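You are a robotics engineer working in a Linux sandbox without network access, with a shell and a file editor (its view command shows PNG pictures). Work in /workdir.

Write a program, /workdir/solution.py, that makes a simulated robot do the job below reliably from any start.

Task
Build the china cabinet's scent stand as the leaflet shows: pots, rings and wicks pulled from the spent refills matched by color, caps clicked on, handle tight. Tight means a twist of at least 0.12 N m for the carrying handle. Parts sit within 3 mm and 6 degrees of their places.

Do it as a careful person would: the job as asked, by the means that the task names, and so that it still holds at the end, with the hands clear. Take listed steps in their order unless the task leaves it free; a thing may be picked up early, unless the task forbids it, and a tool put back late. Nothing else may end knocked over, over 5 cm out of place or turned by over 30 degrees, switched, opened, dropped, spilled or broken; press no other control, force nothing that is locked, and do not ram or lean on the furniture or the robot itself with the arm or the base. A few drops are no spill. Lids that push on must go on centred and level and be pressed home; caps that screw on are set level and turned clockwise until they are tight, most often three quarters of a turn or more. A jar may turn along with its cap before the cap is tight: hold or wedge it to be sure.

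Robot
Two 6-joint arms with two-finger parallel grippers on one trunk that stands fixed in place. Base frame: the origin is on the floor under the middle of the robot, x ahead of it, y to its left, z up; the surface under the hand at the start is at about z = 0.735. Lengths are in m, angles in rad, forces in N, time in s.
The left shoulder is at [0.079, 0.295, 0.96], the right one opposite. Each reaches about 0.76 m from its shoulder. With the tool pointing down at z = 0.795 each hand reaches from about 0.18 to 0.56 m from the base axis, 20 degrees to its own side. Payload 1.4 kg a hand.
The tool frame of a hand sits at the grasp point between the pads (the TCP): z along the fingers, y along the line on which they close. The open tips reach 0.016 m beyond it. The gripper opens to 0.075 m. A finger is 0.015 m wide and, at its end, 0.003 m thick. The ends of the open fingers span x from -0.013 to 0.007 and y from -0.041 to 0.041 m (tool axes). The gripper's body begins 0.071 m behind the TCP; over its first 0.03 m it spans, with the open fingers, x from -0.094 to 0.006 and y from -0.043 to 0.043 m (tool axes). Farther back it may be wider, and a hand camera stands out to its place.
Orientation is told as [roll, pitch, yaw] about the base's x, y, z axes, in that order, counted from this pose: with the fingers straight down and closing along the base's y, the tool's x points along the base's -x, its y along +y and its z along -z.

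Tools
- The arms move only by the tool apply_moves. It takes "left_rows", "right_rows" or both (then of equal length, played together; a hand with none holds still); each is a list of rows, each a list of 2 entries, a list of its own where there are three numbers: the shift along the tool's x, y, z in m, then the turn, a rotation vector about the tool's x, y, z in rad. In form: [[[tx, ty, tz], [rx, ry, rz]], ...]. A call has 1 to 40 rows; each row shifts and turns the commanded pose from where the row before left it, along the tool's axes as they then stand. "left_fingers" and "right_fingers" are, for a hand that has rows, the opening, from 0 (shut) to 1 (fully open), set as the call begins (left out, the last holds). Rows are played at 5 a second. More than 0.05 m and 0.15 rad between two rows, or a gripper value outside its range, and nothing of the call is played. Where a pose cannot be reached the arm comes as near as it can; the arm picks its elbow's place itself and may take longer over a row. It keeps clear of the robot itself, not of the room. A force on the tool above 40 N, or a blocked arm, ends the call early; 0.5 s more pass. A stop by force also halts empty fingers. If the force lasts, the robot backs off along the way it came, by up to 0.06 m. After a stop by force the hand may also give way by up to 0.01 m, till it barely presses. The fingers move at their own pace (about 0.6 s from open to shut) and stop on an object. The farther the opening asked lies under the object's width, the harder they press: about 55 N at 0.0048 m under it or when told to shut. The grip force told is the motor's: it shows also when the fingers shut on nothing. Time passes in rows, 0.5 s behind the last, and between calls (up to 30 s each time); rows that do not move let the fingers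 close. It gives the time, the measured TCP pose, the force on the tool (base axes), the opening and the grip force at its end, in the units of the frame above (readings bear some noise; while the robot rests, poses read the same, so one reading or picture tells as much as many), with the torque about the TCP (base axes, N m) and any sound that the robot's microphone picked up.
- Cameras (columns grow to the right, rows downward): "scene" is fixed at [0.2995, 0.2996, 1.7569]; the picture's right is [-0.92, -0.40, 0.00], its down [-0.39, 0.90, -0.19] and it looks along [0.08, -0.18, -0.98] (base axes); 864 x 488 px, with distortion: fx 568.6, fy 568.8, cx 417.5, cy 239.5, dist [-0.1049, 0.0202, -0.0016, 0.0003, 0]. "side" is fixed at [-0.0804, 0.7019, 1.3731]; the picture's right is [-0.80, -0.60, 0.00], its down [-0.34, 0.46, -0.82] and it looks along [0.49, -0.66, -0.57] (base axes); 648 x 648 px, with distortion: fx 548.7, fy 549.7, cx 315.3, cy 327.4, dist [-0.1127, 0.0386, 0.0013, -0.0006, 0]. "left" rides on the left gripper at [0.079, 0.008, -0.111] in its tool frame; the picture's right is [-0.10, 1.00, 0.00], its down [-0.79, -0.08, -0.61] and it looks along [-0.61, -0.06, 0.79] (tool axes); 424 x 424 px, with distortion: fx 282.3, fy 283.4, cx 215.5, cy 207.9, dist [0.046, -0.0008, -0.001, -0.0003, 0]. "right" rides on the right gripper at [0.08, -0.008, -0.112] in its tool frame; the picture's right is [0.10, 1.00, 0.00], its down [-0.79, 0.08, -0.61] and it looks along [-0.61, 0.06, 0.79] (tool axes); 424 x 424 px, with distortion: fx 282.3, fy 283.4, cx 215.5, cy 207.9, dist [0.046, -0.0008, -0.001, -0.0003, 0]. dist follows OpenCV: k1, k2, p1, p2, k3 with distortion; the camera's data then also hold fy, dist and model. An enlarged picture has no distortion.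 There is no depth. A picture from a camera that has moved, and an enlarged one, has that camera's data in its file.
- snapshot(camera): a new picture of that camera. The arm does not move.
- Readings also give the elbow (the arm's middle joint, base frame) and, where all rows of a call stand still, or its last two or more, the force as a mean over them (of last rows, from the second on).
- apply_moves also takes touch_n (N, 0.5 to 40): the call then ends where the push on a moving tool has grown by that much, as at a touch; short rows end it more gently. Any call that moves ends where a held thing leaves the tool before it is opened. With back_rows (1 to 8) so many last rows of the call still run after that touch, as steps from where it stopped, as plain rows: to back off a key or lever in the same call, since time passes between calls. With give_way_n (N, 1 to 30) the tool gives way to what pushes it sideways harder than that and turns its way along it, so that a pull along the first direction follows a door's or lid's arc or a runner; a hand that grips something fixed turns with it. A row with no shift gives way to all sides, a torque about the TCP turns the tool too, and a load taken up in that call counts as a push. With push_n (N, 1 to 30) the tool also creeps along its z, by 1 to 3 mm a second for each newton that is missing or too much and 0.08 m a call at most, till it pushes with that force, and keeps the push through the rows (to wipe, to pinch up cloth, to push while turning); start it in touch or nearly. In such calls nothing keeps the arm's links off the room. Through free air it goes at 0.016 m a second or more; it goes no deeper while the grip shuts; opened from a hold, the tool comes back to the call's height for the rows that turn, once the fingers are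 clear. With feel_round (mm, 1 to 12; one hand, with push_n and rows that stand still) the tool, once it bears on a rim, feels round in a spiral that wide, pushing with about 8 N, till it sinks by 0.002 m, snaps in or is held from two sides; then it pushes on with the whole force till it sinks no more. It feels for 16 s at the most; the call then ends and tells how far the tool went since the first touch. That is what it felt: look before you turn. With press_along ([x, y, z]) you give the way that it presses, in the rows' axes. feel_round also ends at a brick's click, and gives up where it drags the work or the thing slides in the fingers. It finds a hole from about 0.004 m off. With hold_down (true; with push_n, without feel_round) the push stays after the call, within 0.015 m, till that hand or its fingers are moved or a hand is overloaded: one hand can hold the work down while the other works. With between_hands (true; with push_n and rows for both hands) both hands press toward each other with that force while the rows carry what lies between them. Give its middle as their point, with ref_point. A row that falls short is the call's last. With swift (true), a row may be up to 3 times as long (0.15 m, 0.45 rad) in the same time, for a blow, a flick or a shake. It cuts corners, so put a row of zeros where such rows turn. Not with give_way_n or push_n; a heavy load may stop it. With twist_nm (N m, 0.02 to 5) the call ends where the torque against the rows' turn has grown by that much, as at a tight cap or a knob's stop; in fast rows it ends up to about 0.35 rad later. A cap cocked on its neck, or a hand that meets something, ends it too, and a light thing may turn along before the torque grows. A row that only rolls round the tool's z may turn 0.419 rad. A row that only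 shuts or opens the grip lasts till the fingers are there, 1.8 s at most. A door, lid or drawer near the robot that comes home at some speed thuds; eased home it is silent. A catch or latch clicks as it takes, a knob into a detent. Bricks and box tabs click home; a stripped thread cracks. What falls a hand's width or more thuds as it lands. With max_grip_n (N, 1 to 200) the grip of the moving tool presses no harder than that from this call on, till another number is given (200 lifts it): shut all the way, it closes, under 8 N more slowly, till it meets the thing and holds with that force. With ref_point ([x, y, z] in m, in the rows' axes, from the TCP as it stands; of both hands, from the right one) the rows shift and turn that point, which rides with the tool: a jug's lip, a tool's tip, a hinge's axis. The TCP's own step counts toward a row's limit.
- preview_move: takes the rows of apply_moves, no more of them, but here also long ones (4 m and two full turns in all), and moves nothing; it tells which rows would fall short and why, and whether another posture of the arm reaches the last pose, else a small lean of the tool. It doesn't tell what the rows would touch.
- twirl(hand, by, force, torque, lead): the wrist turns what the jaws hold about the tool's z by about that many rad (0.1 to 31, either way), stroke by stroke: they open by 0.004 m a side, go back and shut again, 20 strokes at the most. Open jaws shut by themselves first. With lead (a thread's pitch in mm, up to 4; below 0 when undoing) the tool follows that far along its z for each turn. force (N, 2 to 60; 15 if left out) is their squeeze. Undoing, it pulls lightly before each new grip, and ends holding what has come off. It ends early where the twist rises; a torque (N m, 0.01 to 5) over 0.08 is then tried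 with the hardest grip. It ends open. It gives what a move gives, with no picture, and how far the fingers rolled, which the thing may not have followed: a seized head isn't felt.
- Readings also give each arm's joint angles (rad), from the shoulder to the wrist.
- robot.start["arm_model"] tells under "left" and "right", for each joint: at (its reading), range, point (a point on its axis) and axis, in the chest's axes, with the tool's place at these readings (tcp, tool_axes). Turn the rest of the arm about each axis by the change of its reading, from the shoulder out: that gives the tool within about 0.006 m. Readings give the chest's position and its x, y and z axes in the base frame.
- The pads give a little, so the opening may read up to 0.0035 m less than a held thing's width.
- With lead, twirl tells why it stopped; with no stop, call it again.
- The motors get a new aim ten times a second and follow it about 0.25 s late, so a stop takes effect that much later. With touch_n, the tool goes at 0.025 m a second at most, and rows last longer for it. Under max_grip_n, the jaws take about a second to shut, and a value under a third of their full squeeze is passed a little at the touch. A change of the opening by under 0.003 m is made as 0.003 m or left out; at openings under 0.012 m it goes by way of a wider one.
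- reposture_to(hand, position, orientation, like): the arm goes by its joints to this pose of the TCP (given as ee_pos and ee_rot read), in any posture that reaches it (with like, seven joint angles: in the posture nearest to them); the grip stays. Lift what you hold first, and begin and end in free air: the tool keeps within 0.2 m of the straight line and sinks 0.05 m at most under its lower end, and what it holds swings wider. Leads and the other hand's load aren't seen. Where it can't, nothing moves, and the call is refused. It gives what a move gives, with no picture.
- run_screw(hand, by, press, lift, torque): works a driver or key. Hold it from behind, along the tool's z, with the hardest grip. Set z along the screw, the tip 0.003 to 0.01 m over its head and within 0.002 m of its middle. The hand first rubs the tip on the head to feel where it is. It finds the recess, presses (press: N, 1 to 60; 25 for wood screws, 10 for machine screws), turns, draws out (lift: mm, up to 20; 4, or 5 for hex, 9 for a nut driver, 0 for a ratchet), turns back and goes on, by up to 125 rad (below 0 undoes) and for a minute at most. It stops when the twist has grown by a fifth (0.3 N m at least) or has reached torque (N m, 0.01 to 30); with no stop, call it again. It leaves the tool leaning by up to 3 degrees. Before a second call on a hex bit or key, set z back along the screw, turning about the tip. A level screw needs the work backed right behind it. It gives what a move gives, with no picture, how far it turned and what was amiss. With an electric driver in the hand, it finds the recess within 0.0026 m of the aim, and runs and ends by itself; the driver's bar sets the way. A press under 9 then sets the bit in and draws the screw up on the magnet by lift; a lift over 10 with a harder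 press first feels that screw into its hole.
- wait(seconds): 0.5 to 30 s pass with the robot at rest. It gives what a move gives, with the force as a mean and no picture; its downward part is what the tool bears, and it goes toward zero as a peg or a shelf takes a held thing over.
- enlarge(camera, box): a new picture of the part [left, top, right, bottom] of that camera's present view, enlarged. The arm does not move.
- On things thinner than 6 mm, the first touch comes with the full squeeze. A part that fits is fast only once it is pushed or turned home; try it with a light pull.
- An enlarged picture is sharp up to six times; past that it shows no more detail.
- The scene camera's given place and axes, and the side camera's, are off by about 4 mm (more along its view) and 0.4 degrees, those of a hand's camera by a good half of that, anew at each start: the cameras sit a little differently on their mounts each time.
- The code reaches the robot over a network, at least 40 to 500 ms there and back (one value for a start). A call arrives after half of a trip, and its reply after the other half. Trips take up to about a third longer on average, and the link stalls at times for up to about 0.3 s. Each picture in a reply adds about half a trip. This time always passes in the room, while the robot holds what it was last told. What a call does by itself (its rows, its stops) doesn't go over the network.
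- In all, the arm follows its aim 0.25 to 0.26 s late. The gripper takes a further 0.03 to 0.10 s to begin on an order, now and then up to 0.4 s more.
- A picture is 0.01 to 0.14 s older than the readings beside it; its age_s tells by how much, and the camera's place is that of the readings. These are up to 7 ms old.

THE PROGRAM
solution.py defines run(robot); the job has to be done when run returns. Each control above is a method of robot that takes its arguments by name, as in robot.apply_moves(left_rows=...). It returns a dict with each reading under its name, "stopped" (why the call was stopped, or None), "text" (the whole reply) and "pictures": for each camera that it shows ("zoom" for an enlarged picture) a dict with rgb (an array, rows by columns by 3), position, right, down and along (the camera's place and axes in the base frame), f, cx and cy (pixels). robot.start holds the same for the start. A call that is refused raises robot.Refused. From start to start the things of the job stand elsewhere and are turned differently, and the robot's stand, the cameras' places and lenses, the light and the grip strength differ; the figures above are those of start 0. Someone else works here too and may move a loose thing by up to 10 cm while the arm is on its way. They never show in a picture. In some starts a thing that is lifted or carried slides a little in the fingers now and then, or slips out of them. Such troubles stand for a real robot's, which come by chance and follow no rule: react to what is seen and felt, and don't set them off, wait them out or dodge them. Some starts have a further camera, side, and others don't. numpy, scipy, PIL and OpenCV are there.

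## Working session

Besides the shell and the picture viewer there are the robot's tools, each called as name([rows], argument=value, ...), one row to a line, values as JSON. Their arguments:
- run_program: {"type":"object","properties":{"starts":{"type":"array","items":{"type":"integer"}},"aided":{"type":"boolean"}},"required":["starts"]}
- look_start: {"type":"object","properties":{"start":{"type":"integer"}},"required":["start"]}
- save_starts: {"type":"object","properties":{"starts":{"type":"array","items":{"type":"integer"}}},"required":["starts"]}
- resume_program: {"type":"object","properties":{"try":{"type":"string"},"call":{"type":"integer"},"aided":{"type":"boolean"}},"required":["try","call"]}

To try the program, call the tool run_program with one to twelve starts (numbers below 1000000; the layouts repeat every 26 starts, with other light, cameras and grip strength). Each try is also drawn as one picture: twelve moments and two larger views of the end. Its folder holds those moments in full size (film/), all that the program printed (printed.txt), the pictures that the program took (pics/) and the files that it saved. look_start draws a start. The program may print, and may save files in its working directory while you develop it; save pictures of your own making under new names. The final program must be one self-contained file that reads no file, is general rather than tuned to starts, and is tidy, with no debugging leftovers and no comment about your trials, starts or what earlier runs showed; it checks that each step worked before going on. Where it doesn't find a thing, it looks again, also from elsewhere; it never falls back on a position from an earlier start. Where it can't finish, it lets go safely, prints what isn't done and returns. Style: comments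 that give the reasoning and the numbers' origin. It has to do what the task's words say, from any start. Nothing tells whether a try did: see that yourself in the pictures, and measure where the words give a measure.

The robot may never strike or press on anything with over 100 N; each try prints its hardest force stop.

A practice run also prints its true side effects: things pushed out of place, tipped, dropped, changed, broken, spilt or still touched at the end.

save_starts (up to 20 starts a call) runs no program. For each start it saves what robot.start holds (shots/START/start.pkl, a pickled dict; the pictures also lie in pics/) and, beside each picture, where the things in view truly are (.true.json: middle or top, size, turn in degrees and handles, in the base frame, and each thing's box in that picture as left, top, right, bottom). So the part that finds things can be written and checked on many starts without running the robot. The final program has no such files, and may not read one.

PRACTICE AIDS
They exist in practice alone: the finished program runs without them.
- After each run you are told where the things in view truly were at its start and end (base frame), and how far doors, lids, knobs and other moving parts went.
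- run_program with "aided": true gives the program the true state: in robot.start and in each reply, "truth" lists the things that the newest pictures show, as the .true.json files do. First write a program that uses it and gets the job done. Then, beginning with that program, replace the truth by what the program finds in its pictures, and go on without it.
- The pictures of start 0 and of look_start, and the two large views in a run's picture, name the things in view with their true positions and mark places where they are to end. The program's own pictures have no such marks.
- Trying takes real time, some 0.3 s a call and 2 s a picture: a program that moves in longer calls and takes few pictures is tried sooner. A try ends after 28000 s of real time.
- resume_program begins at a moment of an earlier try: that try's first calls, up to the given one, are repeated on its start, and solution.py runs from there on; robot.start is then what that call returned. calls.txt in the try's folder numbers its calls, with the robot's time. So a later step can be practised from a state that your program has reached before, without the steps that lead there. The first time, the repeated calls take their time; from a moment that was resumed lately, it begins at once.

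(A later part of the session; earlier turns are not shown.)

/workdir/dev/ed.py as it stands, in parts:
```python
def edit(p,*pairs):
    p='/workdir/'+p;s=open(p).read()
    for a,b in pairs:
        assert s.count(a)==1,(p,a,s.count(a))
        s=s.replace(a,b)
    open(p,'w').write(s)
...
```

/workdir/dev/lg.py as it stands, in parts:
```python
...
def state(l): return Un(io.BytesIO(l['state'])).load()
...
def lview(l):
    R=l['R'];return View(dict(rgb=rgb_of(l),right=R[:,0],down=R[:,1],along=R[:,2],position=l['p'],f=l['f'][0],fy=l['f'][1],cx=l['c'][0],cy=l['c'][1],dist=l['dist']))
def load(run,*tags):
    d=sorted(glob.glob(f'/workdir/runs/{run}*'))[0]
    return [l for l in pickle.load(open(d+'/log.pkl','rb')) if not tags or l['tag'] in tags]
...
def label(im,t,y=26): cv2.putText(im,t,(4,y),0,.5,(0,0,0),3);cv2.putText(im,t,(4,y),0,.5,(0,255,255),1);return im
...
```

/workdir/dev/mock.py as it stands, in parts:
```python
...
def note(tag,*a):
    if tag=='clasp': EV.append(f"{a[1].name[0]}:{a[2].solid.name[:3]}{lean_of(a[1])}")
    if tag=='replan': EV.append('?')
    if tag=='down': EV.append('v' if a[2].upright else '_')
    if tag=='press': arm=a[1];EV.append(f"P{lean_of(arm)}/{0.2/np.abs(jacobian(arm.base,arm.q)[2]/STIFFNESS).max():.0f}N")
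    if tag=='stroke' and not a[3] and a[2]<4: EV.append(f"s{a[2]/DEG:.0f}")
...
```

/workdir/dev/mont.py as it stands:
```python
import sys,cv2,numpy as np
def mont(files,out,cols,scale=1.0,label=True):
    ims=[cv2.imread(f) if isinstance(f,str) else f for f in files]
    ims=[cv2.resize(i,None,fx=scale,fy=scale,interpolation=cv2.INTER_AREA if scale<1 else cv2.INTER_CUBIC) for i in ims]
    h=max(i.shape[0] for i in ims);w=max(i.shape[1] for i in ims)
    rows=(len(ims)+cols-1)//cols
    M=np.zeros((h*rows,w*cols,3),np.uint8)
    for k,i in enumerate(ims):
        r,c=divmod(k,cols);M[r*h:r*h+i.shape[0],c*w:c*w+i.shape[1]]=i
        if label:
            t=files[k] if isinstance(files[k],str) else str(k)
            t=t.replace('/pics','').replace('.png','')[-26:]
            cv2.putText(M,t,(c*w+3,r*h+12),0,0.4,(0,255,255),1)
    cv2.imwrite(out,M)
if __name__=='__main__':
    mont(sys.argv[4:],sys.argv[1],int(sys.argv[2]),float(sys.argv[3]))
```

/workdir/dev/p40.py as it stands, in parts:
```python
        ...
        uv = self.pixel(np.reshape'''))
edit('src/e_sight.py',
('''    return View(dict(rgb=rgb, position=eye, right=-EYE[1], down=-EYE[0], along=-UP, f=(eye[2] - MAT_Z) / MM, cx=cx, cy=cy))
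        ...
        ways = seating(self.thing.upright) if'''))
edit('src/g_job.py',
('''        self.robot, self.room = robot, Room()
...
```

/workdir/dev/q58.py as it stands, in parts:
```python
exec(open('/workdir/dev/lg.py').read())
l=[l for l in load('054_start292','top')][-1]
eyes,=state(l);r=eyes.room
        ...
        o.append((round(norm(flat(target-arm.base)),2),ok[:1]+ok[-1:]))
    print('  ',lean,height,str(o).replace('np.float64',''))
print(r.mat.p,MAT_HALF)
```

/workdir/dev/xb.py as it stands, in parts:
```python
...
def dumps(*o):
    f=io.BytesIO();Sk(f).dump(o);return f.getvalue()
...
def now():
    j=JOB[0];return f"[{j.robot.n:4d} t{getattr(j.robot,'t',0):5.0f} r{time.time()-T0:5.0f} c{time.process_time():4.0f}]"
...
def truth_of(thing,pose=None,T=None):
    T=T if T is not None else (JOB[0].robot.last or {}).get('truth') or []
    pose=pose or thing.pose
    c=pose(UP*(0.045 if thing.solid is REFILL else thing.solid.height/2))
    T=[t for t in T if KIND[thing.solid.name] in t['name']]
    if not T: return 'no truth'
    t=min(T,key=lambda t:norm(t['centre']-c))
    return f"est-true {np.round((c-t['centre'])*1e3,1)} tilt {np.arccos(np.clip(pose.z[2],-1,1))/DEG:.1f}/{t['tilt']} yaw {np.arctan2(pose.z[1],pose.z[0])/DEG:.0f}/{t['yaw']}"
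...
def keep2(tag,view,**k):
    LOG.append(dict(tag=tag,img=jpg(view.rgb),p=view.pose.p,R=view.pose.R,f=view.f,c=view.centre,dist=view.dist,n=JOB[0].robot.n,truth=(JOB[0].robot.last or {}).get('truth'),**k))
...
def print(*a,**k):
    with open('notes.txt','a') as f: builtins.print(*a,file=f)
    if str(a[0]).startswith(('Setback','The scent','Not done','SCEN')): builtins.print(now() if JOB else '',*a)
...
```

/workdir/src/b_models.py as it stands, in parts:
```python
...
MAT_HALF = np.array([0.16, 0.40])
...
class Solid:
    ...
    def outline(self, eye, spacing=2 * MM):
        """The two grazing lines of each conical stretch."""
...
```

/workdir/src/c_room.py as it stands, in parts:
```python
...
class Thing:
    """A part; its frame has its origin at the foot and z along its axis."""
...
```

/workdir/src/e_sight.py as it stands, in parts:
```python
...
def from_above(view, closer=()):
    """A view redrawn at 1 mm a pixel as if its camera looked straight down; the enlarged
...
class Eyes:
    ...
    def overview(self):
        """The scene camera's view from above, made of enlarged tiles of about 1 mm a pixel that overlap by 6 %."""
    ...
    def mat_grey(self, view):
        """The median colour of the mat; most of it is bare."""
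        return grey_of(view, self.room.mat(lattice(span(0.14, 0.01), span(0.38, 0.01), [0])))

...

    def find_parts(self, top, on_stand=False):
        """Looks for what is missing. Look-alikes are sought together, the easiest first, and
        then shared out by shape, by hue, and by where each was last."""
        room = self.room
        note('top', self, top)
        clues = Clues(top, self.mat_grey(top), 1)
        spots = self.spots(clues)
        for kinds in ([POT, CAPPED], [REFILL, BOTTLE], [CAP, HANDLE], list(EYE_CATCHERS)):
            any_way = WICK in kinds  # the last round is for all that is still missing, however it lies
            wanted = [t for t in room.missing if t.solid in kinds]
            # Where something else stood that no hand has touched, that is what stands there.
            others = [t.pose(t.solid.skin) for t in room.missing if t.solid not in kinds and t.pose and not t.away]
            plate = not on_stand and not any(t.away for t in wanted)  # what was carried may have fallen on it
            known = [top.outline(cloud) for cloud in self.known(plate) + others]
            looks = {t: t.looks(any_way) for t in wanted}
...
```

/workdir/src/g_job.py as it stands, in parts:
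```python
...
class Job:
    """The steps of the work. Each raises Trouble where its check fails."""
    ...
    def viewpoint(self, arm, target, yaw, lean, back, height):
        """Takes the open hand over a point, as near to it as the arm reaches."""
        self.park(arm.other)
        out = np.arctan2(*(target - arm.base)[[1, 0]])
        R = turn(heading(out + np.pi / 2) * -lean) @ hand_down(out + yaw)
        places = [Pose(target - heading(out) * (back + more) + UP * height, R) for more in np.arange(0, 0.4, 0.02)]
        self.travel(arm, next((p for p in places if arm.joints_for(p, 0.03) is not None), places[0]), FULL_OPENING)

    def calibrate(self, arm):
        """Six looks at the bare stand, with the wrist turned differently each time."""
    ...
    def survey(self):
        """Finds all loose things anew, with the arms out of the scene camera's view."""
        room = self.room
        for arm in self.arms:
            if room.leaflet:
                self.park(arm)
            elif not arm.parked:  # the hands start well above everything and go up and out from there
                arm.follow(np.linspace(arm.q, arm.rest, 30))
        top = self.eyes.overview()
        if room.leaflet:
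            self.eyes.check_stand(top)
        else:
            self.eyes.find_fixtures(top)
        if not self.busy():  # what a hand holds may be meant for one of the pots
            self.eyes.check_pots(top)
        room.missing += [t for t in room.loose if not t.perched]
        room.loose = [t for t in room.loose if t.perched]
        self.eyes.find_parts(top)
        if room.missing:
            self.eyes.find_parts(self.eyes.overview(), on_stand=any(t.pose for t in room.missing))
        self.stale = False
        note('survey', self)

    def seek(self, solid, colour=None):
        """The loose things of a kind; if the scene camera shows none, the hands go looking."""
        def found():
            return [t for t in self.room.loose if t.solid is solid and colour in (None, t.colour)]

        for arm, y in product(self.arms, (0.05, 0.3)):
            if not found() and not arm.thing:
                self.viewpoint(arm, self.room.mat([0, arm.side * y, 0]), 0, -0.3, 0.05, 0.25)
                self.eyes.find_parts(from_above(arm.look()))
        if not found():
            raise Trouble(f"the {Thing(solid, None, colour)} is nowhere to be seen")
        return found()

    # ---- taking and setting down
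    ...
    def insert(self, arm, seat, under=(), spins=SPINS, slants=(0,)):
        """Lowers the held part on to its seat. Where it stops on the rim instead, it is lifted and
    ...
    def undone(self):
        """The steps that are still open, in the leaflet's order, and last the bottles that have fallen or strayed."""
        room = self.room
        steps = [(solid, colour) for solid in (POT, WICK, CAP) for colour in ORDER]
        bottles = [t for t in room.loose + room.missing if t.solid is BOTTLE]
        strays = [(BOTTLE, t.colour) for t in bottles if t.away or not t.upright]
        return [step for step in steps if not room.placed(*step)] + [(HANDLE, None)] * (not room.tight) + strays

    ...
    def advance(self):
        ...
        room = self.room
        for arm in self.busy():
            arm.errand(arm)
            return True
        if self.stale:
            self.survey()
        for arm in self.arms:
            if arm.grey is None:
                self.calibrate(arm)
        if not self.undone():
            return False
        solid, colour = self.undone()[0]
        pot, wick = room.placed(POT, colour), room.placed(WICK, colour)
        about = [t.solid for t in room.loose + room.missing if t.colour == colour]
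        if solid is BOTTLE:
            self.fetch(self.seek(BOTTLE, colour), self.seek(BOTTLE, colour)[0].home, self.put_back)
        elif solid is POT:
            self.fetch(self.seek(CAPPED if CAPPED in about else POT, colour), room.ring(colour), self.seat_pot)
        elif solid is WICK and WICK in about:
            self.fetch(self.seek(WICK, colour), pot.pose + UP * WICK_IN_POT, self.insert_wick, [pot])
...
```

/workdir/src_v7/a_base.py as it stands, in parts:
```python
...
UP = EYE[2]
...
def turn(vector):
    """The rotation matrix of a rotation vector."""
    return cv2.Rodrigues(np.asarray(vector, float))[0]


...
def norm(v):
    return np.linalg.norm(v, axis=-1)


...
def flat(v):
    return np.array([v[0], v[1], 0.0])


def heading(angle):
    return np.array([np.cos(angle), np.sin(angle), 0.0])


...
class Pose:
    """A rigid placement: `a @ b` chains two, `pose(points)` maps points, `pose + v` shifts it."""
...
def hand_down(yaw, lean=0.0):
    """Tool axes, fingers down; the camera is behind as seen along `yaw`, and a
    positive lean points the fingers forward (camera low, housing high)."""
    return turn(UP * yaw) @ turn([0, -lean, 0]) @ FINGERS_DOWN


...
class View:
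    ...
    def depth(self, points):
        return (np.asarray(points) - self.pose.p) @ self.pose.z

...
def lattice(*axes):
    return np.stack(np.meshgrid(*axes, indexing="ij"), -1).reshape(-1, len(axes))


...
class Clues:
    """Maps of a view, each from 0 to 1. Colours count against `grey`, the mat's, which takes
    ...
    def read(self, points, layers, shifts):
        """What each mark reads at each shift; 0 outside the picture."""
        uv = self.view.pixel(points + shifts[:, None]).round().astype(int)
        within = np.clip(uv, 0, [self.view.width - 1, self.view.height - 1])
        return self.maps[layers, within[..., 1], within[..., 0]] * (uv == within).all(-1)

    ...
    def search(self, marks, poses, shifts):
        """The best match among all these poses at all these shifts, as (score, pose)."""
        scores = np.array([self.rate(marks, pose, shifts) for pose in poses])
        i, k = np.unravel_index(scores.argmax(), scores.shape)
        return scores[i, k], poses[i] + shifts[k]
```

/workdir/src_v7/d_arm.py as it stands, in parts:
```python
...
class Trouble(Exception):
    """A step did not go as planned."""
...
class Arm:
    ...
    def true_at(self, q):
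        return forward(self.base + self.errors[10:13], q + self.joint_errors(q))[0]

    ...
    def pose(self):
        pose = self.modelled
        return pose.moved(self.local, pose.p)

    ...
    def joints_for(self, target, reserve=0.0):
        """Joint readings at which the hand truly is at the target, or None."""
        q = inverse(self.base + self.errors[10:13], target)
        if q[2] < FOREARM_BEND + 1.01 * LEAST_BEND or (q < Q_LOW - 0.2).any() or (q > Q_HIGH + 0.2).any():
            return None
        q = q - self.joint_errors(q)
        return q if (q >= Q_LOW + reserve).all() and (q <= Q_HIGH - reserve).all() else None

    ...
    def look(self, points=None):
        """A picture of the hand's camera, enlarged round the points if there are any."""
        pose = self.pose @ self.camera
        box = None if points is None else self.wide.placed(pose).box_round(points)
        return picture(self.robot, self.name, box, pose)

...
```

```bash
cd /workdir; cat > dev/q59.py <<'E'
exec(open('/workdir/dev/lg.py').read())
l=[l for l in load('054_start292','top')][-1]
eyes,=state(l);r=eyes.room
for arm in eyes.arms[:1]:
  print(arm.name,arm.base,arm.true_at(arm.rest).p)
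  for lean,height in product((0,.1,.2,.3),(.18,.2,.22,.25)):
    o=[]
    for x,y in product((-.08,.08),(.1,.3)):
        target=r.mat([x,arm.side*y,0]);out=np.arctan2(*(target-arm.base)[[1,0]])
        R=turn(heading(out+np.pi/2)*-lean)@hand_down(out)
        ok=[round(m,2) for m in np.arange(-.1,.4,.02) if arm.joints_for(Pose(target-heading(out)*(m)+UP*height,R),.03) is not None]
        o.append((round(norm(flat(target-arm.base)),2),ok[:1]+ok[-1:]))
    print('  ',lean,height,str(o).replace('np.float64',''))
print(r.mat.p,MAT_HALF)
E
python3 dev/q59.py
```

```text
left [0.06 0.3  0.96] [0.1633 0.4529 0.9616]
   0 0.18 [((0.33), [(-0.08), (0.28)]), ((0.32), [(-0.1), (0.28)]), ((0.48), [(0.06), (0.38)]), ((0.48), [(0.06), (0.38)])]
   0 0.2 [((0.33), [(-0.06), (0.26)]), ((0.32), [(-0.08), (0.26)]), ((0.48), [(0.08), (0.38)]), ((0.48), [(0.08), (0.38)])]
   0 0.22 [((0.33), [(-0.04), (0.24)]), ((0.32), [(-0.04), (0.24)]), ((0.48), [(0.12), (0.38)]), ((0.48), [(0.12), (0.38)])]
   0 0.25 [((0.33), [(0.02), (0.18)]), ((0.32), [(0.02), (0.18)]), ((0.48), [(0.18), (0.34)]), ((0.48), [(0.16), (0.34)])]
   0.1 0.18 [((0.33), [(-0.1), (0.28)]), ((0.32), [(-0.1), (0.28)]), ((0.48), [(0.04), (0.38)]), ((0.48), [(0.02), (0.38)])]
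   0.1 0.2 [((0.33), [(-0.1), (0.26)]), ((0.32), [(-0.1), (0.26)]), ((0.48), [(0.04), (0.38)]), ((0.48), [(0.04), (0.38)])]
   0.1 0.22 [((0.33), [(-0.08), (0.26)]), ((0.32), [(-0.1), (0.24)]), ((0.48), [(0.06), (0.38)]), ((0.48), [(0.06), (0.38)])]
   0.1 0.25 [((0.33), [(-0.04), (0.22)]), ((0.32), [(-0.06), (0.2)]), ((0.48), [(0.1), (0.36)]), ((0.48), [(0.1), (0.36)])]
   0.2 0.18 [((0.33), [(-0.1), (0.28)]), ((0.32), [(-0.1), (0.28)]), ((0.48), [(0.0), (0.38)]), ((0.48), [(0.0), (0.38)])]
   0.2 0.2 [((0.33), [(-0.1), (0.28)]), ((0.32), [(-0.1), (0.26)]), ((0.48), [(0.02), (0.38)]), ((0.48), [(0.0), (0.38)])]
   0.2 0.22 [((0.33), [(-0.1), (0.26)]), ((0.32), [(-0.1), (0.24)]), ((0.48), [(0.02), (0.38)]), ((0.48), [(0.02), (0.38)])]
   0.2 0.25 [((0.33), [(-0.1), (0.22)]), ((0.32), [(-0.1), (0.22)]), ((0.48), [(0.06), (0.38)]), ((0.48), [(0.06), (0.38)])]
   0.3 0.18 [((0.33), [(-0.1), (0.28)]), ((0.32), [(-0.1), (0.28)]), ((0.48), [(-0.02), (0.38)]), ((0.48), [(-0.04), (0.38)])]
   0.3 0.2 [((0.33), [(-0.1), (0.28)]), ((0.32), [(-0.1), (0.26)]), ((0.48), [(-0.02), (0.38)]), ((0.48), [(-0.02), (0.38)])]
   0.3 0.22 [((0.33), [(-0.1), (0.26)]), ((0.32), [(-0.1), (0.26)]), ((0.48), [(0.0), (0.38)]), ((0.48), [(-0.02), (0.38)])]
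   0.3 0.25 [((0.33), [(-0.1), (0.24)]), ((0.32), [(-0.1), (0.22)]), ((0.48), [(0.02), (0.38)]), ((0.48), [(0.02), (0.38)])]
[0.4467 0.0916 0.743 ] [0.16 0.4 ]
```

```bash
cd /workdir; cat > /tmp/ed1.py <<'E'
import sys;sys.path.insert(0,'/workdir/dev')
from ed import edit
edit('src/g_job.py',
('''    def seek(self, solid, colour=None):
        """The loose things of a kind; if the scene camera shows none, the hands go looking."""
        def found():
            return [t for t in self.room.loose if t.solid is solid and colour in (None, t.colour)]

        for arm, y in product(self.arms, (0.05, 0.3)):
            if not found() and not arm.thing:
                self.viewpoint(arm, self.room.mat([0, arm.side * y, 0]), 0, -0.3, 0.05, 0.25)
                self.eyes.find_parts(from_above(arm.look()))
        if not found():
            raise Trouble(f"the {Thing(solid, None, colour)} is nowhere to be seen")
        return found()
''','''    def search(self):
        """The hands look for what the scene camera doesn't show, first near where it was last.
        From 0.2 m up they pass over everything, and each look takes in about 0.2 by 0.3 m."""
        room = self.room
        last = [t.pose.p for t in room.missing if t.pose]
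        places = room.mat(lattice([-0.09, 0.09], [-0.3, -0.1, 0.1, 0.3], [0]))
        for place in sorted(places, key=lambda place: min((norm(place - p) for p in last), default=place[1])):
            if room.missing:
                arm = min(self.arms, key=lambda arm: norm(place - arm.base))
                with suppress(Trouble):
                    self.viewpoint(arm, place, 0, 0.15, 0.05, 0.2)
                    self.eyes.find_parts(from_above(arm.look()), arm.grey)
                note('search', arm.name, place, [str(t) for t in room.missing])

    def seek(self, solid, colour=None):
        """The loose things of a kind."""
        found = [t for t in self.room.loose if t.solid is solid and colour in (None, t.colour)]
        if not found:
            raise Trouble(f"the {Thing(solid, None, colour)} is nowhere to be seen")
        return found
'''),
('''        self.eyes.find_parts(top)
        if room.missing:
            self.eyes.find_parts(self.eyes.overview(), on_stand=any(t.pose for t in room.missing))
''','''        grey = self.eyes.mat_grey(top)
        self.eyes.find_parts(top, grey)
        if room.missing:
            self.eyes.find_parts(self.eyes.overview(), grey, on_stand=any(t.pose for t in room.missing))
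'''),
('''                self.calibrate(arm)
        if not self.undone():
''','''                self.calibrate(arm)
        self.search()
        if not self.undone():
'''))
edit('src/e_sight.py',
('def find_parts(self, top, on_stand=False):','def find_parts(self, top, grey, on_stand=False):'),
('''        note('top', self, top)
        clues = Clues(top, self.mat_grey(top), 1)
''','''        note('top', self, top)
        clues = Clues(top, grey, 1)
'''))
E
python3 /tmp/ed1.py
cat > dev/e38.py <<'E'
def allviews(job):
    room=job.room
    for place in sorted(room.mat(lattice([-0.09, 0.09], [-0.3, -0.1, 0.1, 0.3], [0])),key=lambda p:p[1]):
        arm=min(job.arms,key=lambda arm:norm(place-arm.base))
        job.viewpoint(arm,place,0,.15,.05,.2)
        keep2('hand',arm.look(),state=dumps(job.eyes,arm))
    print(now(),'allviews')
def main(robot):
    job=Job(robot);job.survey()
    for a in job.arms: job.calibrate(a)
    allviews(job);job.search()
    print('SCEN',[str(t) for t in job.room.missing],[(str(t),truth_of(t,T=robot.snapshot(camera='scene').get('truth'))) for t in job.room.loose[-1:]])
E
dev/b.sh e38.py; grep -n "find_parts" dev/q12.py dev/mock.py
```

```text
dev/q12.py:9:    v=lview(over(s));g,room=room_for(s);e=Eyes(None,room,[__import__("types").SimpleNamespace(base=np.array([.06,y,.96])) for y in (.3,-.3)]);t0=time.time();N.clear();e.find_parts(v);off=offset(s,room);T=truths(s);bad=[];worst=0
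```

run_program(starts=[292,283,5,12], aided=true)

```text
start 292: the program ran to its end; ended at 101 s after 58 calls; force stops 0; side effects: none; picture: runs/055_start292/film.png
truly, at the start (base frame, m): yellow scent pot middle [0.35, -0.048, 0.773], turned -90.0 degrees; yellow wick middle [0.365, 0.332, 0.788], turned -99.0 degrees; purple scent pot middle [0.39, 0.245, 0.773], turned -166.0 degrees; purple wick middle [0.365, -0.138, 0.788], turned -93.0 degrees; red scent pot middle [0.419, -0.048, 0.773], turned -139.0 degrees; red wick middle [0.44, 0.427, 0.788], turned -87.0 degrees; green scent pot middle [0.48, 0.233, 0.773], turned 30.0 degrees; green wick middle [0.44, -0.233, 0.788], turned -81.0 degrees; pierced cap middle [0.545, 0.227, 0.764], turned 0.0 degrees; pierced cap middle [0.563, -0.051, 0.759], turned 91.0 degrees; pierced cap middle [0.588, 0.303, 0.759], turned 159.0 degrees; pierced cap middle [0.56, -0.184, 0.759], turned -1.0 degrees; carrying handle middle [0.565, 0.097, 0.808], turned 0.0 degrees; lilac refill bottle middle [0.365, -0.138, 0.773], turned -93.0 degrees; pine refill bottle middle [0.44, -0.233, 0.773], turned -81.0 degrees; lemon refill bottle middle [0.365, 0.332, 0.773], turned -99.0 degrees
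truly, at the end (base frame, m): yellow scent pot middle [0.35, -0.048, 0.773], turned -90.0 degrees; yellow wick middle [0.365, 0.332, 0.788], turned -99.0 degrees; purple scent pot middle [0.39, 0.245, 0.773], turned -166.0 degrees; purple wick middle [0.365, -0.138, 0.788], turned -93.0 degrees; red scent pot middle [0.419, -0.048, 0.773], turned -139.0 degrees; red wick middle [0.44, 0.427, 0.788], turned -87.0 degrees; green scent pot middle [0.48, 0.233, 0.773], turned 30.0 degrees; green wick middle [0.44, -0.233, 0.788], turned -81.0 degrees; pierced cap middle [0.545, 0.227, 0.764], turned 0.0 degrees; pierced cap middle [0.563, -0.051, 0.759], turned 91.0 degrees; pierced cap middle [0.588, 0.303, 0.759], turned 159.0 degrees; pierced cap middle [0.56, -0.184, 0.759], turned -1.0 degrees; carrying handle middle [0.565, 0.097, 0.808], turned 0.0 degrees; pine refill bottle middle [0.44, -0.233, 0.773], turned -81.0 degrees; lilac refill bottle middle [0.365, -0.138, 0.773], turned -93.0 degrees; lemon refill bottle middle [0.365, 0.332, 0.773], turned -99.0 degrees
[  58 t  100 r  126 c  20] SCEN [] [('cap', 'est-true [-5.5 -6.4  0.4] tilt 90.0/90 yaw 90/91.0')]

start 283: the program ran to its end; ended at 150 s after 73 calls; force stops 0; side effects: none; picture: runs/055_start283/film.png
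truly, at the start (base frame, m): yellow scent pot middle [0.307, 0.037, 0.773], turned 21.0 degrees; yellow wick middle [0.365, 0.332, 0.788], turned -99.0 degrees; purple scent pot middle [0.349, 0.253, 0.773], turned -99.0 degrees; purple wick middle [0.365, -0.138, 0.788], turned -93.0 degrees; red scent pot middle [0.435, -0.048, 0.773], turned -90.0 degrees; red wick middle [0.44, 0.427, 0.788], turned -87.0 degrees; green scent pot middle [0.436, 0.222, 0.773], turned -159.0 degrees; green wick middle [0.44, -0.233, 0.788], turned -81.0 degrees; pierced cap middle [0.606, 0.288, 0.759], turned 53.0 degrees; pierced cap middle [0.554, 0.023, 0.759], turned -111.0 degrees; pierced cap middle [0.604, 0.337, 0.759], turned 171.0 degrees; pierced cap middle [0.46, -0.109, 0.759], turned -100.0 degrees; carrying handle middle [0.565, 0.097, 0.808], turned 0.0 degrees; lemon refill bottle middle [0.365, 0.332, 0.773], turned -99.0 degrees; marble scent stand middle [0.43, 0.097, 0.758], turned -90.0 degrees; grey baize board middle [0.45, 0.097, 0.745], turned -90.0 degrees
truly, at the end (base frame, m): yellow scent pot middle [0.307, 0.037, 0.773], turned 21.0 degrees; yellow wick middle [0.365, 0.332, 0.788], turned -99.0 degrees; purple scent pot middle [0.349, 0.253, 0.773], turned -99.0 degrees; purple wick middle [0.365, -0.138, 0.788], turned -93.0 degrees; red scent pot middle [0.435, -0.048, 0.773], turned -90.0 degrees; red wick middle [0.44, 0.427, 0.788], turned -87.0 degrees; green scent pot middle [0.436, 0.222, 0.773], turned -159.0 degrees; green wick middle [0.44, -0.233, 0.788], turned -81.0 degrees; pierced cap middle [0.606, 0.288, 0.759], turned 53.0 degrees; pierced cap middle [0.554, 0.023, 0.759], turned -111.0 degrees; pierced cap middle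 [0.604, 0.337, 0.759], turned 171.0 degrees; pierced cap middle [0.46, -0.109, 0.759], turned -100.0 degrees; carrying handle middle [0.565, 0.097, 0.808], turned 0.0 degrees; marble scent stand middle [0.43, 0.097, 0.758], turned -90.0 degrees; grey baize board middle [0.45, 0.097, 0.745], turned -90.0 degrees; lemon refill bottle middle [0.365, 0.332, 0.773], turned -99.0 degrees
[  73 t  147 r  171 c  24] SCEN [] [('cap', 'est-true [16.7 -3.7 -7.6] tilt 90.0/89 yaw -15/53.0')]

start 5: the program ran to its end; ended at 105 s after 50 calls; force stops 0; side effects: none; picture: runs/055_start5/film.png
truly, at the start (base frame, m): yellow scent pot middle [0.368, -0.119, 0.773], turned 162.0 degrees; yellow wick middle [0.365, 0.282, 0.788], turned -99.0 degrees; purple scent pot middle [0.337, 0.189, 0.773], turned 101.0 degrees; purple wick middle [0.365, -0.188, 0.788], turned -93.0 degrees; red scent pot middle [0.473, -0.069, 0.773], turned -84.0 degrees; red wick middle [0.44, 0.377, 0.788], turned -87.0 degrees; green scent pot middle [0.434, 0.17, 0.773], turned 146.0 degrees; green wick middle [0.44, -0.283, 0.788], turned -81.0 degrees; pierced cap middle [0.497, 0.189, 0.759], turned 103.0 degrees; pierced cap middle [0.606, -0.034, 0.759], turned 100.0 degrees; pierced cap middle [0.58, 0.276, 0.759], turned 156.0 degrees; pierced cap middle [0.552, -0.176, 0.759], turned -153.0 degrees; carrying handle middle [0.565, 0.047, 0.808], turned 0.0 degrees; lilac refill bottle middle [0.365, -0.188, 0.773], turned -93.0 degrees; cherry refill bottle middle [0.44, 0.377, 0.773], turned -87.0 degrees; lemon refill bottle middle [0.365, 0.282, 0.773], turned -99.0 degrees
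truly, at the end (base frame, m): yellow scent pot middle [0.368, -0.119, 0.773], turned 162.0 degrees; yellow wick middle [0.365, 0.282, 0.788], turned -99.0 degrees; purple scent pot middle [0.337, 0.189, 0.773], turned 101.0 degrees; purple wick middle [0.365, -0.188, 0.788], turned -93.0 degrees; red scent pot middle [0.473, -0.069, 0.773], turned -84.0 degrees; red wick middle [0.44, 0.377, 0.788], turned -87.0 degrees; green scent pot middle [0.434, 0.17, 0.773], turned 146.0 degrees; green wick middle [0.44, -0.283, 0.788], turned -81.0 degrees; pierced cap middle [0.497, 0.189, 0.759], turned 103.0 degrees; pierced cap middle [0.606, -0.034, 0.759], turned 100.0 degrees; pierced cap middle [0.58, 0.276, 0.759], turned 156.0 degrees; pierced cap middle [0.552, -0.176, 0.759], turned -153.0 degrees; carrying handle middle [0.565, 0.047, 0.808], turned 0.0 degrees; lemon refill bottle middle [0.365, 0.282, 0.773], turned -99.0 degrees; cherry refill bottle middle [0.44, 0.377, 0.773], turned -87.0 degrees; marble scent stand middle [0.43, 0.047, 0.758], turned -90.0 degrees
[  50 t  104 r  121 c  16] SCEN [] [('handle', 'est-true [-0.4 11.8  0. ] tilt 0.0/0 yaw 0/0.0')]

start 12: the program ran to its end; ended at 103 s after 50 calls; force stops 0; side effects: none; picture: runs/055_start12/film.png
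truly, at the start (base frame, m): yellow scent pot middle [0.251, -0.098, 0.773], turned 152.0 degrees; yellow wick middle [0.315, 0.232, 0.788], turned -99.0 degrees; purple scent pot middle [0.303, 0.117, 0.773], turned -8.0 degrees; purple wick middle [0.315, -0.238, 0.788], turned -93.0 degrees; red scent pot middle [0.42, -0.146, 0.773], turned 129.0 degrees; red wick middle [0.39, 0.327, 0.788], turned -87.0 degrees; green scent pot middle [0.403, 0.137, 0.773], turned 51.0 degrees; green wick middle [0.39, -0.333, 0.788], turned -81.0 degrees; pierced cap middle [0.538, 0.138, 0.759], turned -2.0 degrees; pierced cap middle [0.593, -0.079, 0.751], turned 12.0 degrees; pierced cap middle [0.465, 0.162, 0.759], turned -99.0 degrees; pierced cap middle [0.515, -0.239, 0.759], turned 138.0 degrees; carrying handle middle [0.515, -0.003, 0.808], turned 0.0 degrees; lilac refill bottle middle [0.315, -0.238, 0.773], turned -93.0 degrees; pine refill bottle middle [0.39, -0.333, 0.773], turned -81.0 degrees; cherry refill bottle middle [0.39, 0.327, 0.773], turned -87.0 degrees
truly, at the end (base frame, m): yellow scent pot middle [0.251, -0.098, 0.773], turned 152.0 degrees; yellow wick middle [0.315, 0.232, 0.788], turned -99.0 degrees; purple scent pot middle [0.303, 0.117, 0.773], turned -8.0 degrees; purple wick middle [0.315, -0.238, 0.788], turned -93.0 degrees; red scent pot middle [0.42, -0.146, 0.773], turned 129.0 degrees; red wick middle [0.39, 0.327, 0.788], turned -87.0 degrees; green scent pot middle [0.403, 0.137, 0.773], turned 51.0 degrees; green wick middle [0.39, -0.333, 0.788], turned -81.0 degrees; pierced cap middle [0.538, 0.138, 0.759], turned -2.0 degrees; pierced cap middle [0.593, -0.079, 0.751], turned 12.0 degrees; pierced cap middle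 [0.465, 0.162, 0.759], turned -99.0 degrees; pierced cap middle [0.515, -0.239, 0.759], turned 138.0 degrees; carrying handle middle [0.515, -0.003, 0.808], turned 0.0 degrees; cherry refill bottle middle [0.39, 0.327, 0.773], turned -87.0 degrees; lemon refill bottle middle [0.315, 0.232, 0.773], turned -99.0 degrees; pink napkin middle [0.573, 0.494, 0.764], its own corners [[0.465, 0.559, 0.747], [0.542, 0.487, 0.736], [0.654, 0.442, 0.736], [0.584, 0.537, 0.756]], 15% lying open
[  50 t  102 r  123 c  18] SCEN [] [('cap', 'est-true [9.5 3.6 0.4] tilt 90.0/90 yaw -75/12.0')]
```

```bash
cd /workdir; grep -h "search\|survey" runs/055_start283/notes.txt runs/055_start292/notes.txt | cut -c1-160; cat > dev/q60.py <<'E'
exec(open('/workdir/dev/lg.py').read())
ims=[]
for l in load(sys.argv[1],'hand'):
    v=lview(l);eyes,arm=state(l)
    im=v.rgb[...,::-1].copy()
    for t in eyes.room.things: cv2.polylines(im,[v.outline(t.pose(t.solid.skin)).astype(np.int32)],True,(0,255,255),1) if v.depth(t.pose.p)>.05 else 0
    ims.append(label(im,arm.name))
mont(ims,'/workdir/pics/m1.png',4,1,False)
l=load(sys.argv[1],'top')[0];cv2.imwrite('/workdir/pics/m2.png',lview(l).rgb[...,::-1])
E
python3 dev/q60.py 055_start283
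```

```text
[  16 t    6 r   56 c  16] survey loose 12 built 0 missing ['cap']
[  61 t  122 r  143 c  19] search right [ 0.363  -0.2095  0.743 ] ['cap']
[  63 t  126 r  147 c  20] search right [ 0.543  -0.2082  0.743 ] ['cap']
[  65 t  130 r  152 c  21] search right [ 0.3615 -0.0095  0.743 ] ['cap']
[  67 t  134 r  155 c  21] search right [ 0.5415 -0.0082  0.743 ] ['cap']
[  70 t  143 r  164 c  22] search left [0.36   0.1905 0.743 ] ['cap']
[  72 t  147 r  169 c  24] search left [0.54   0.1918 0.743 ] []
[  12 t    6 r   51 c  17] survey loose 12 built 0 missing ['cap']
[  57 t  100 r  124 c  20] search right [ 0.5359 -0.2086  0.743 ] []
```

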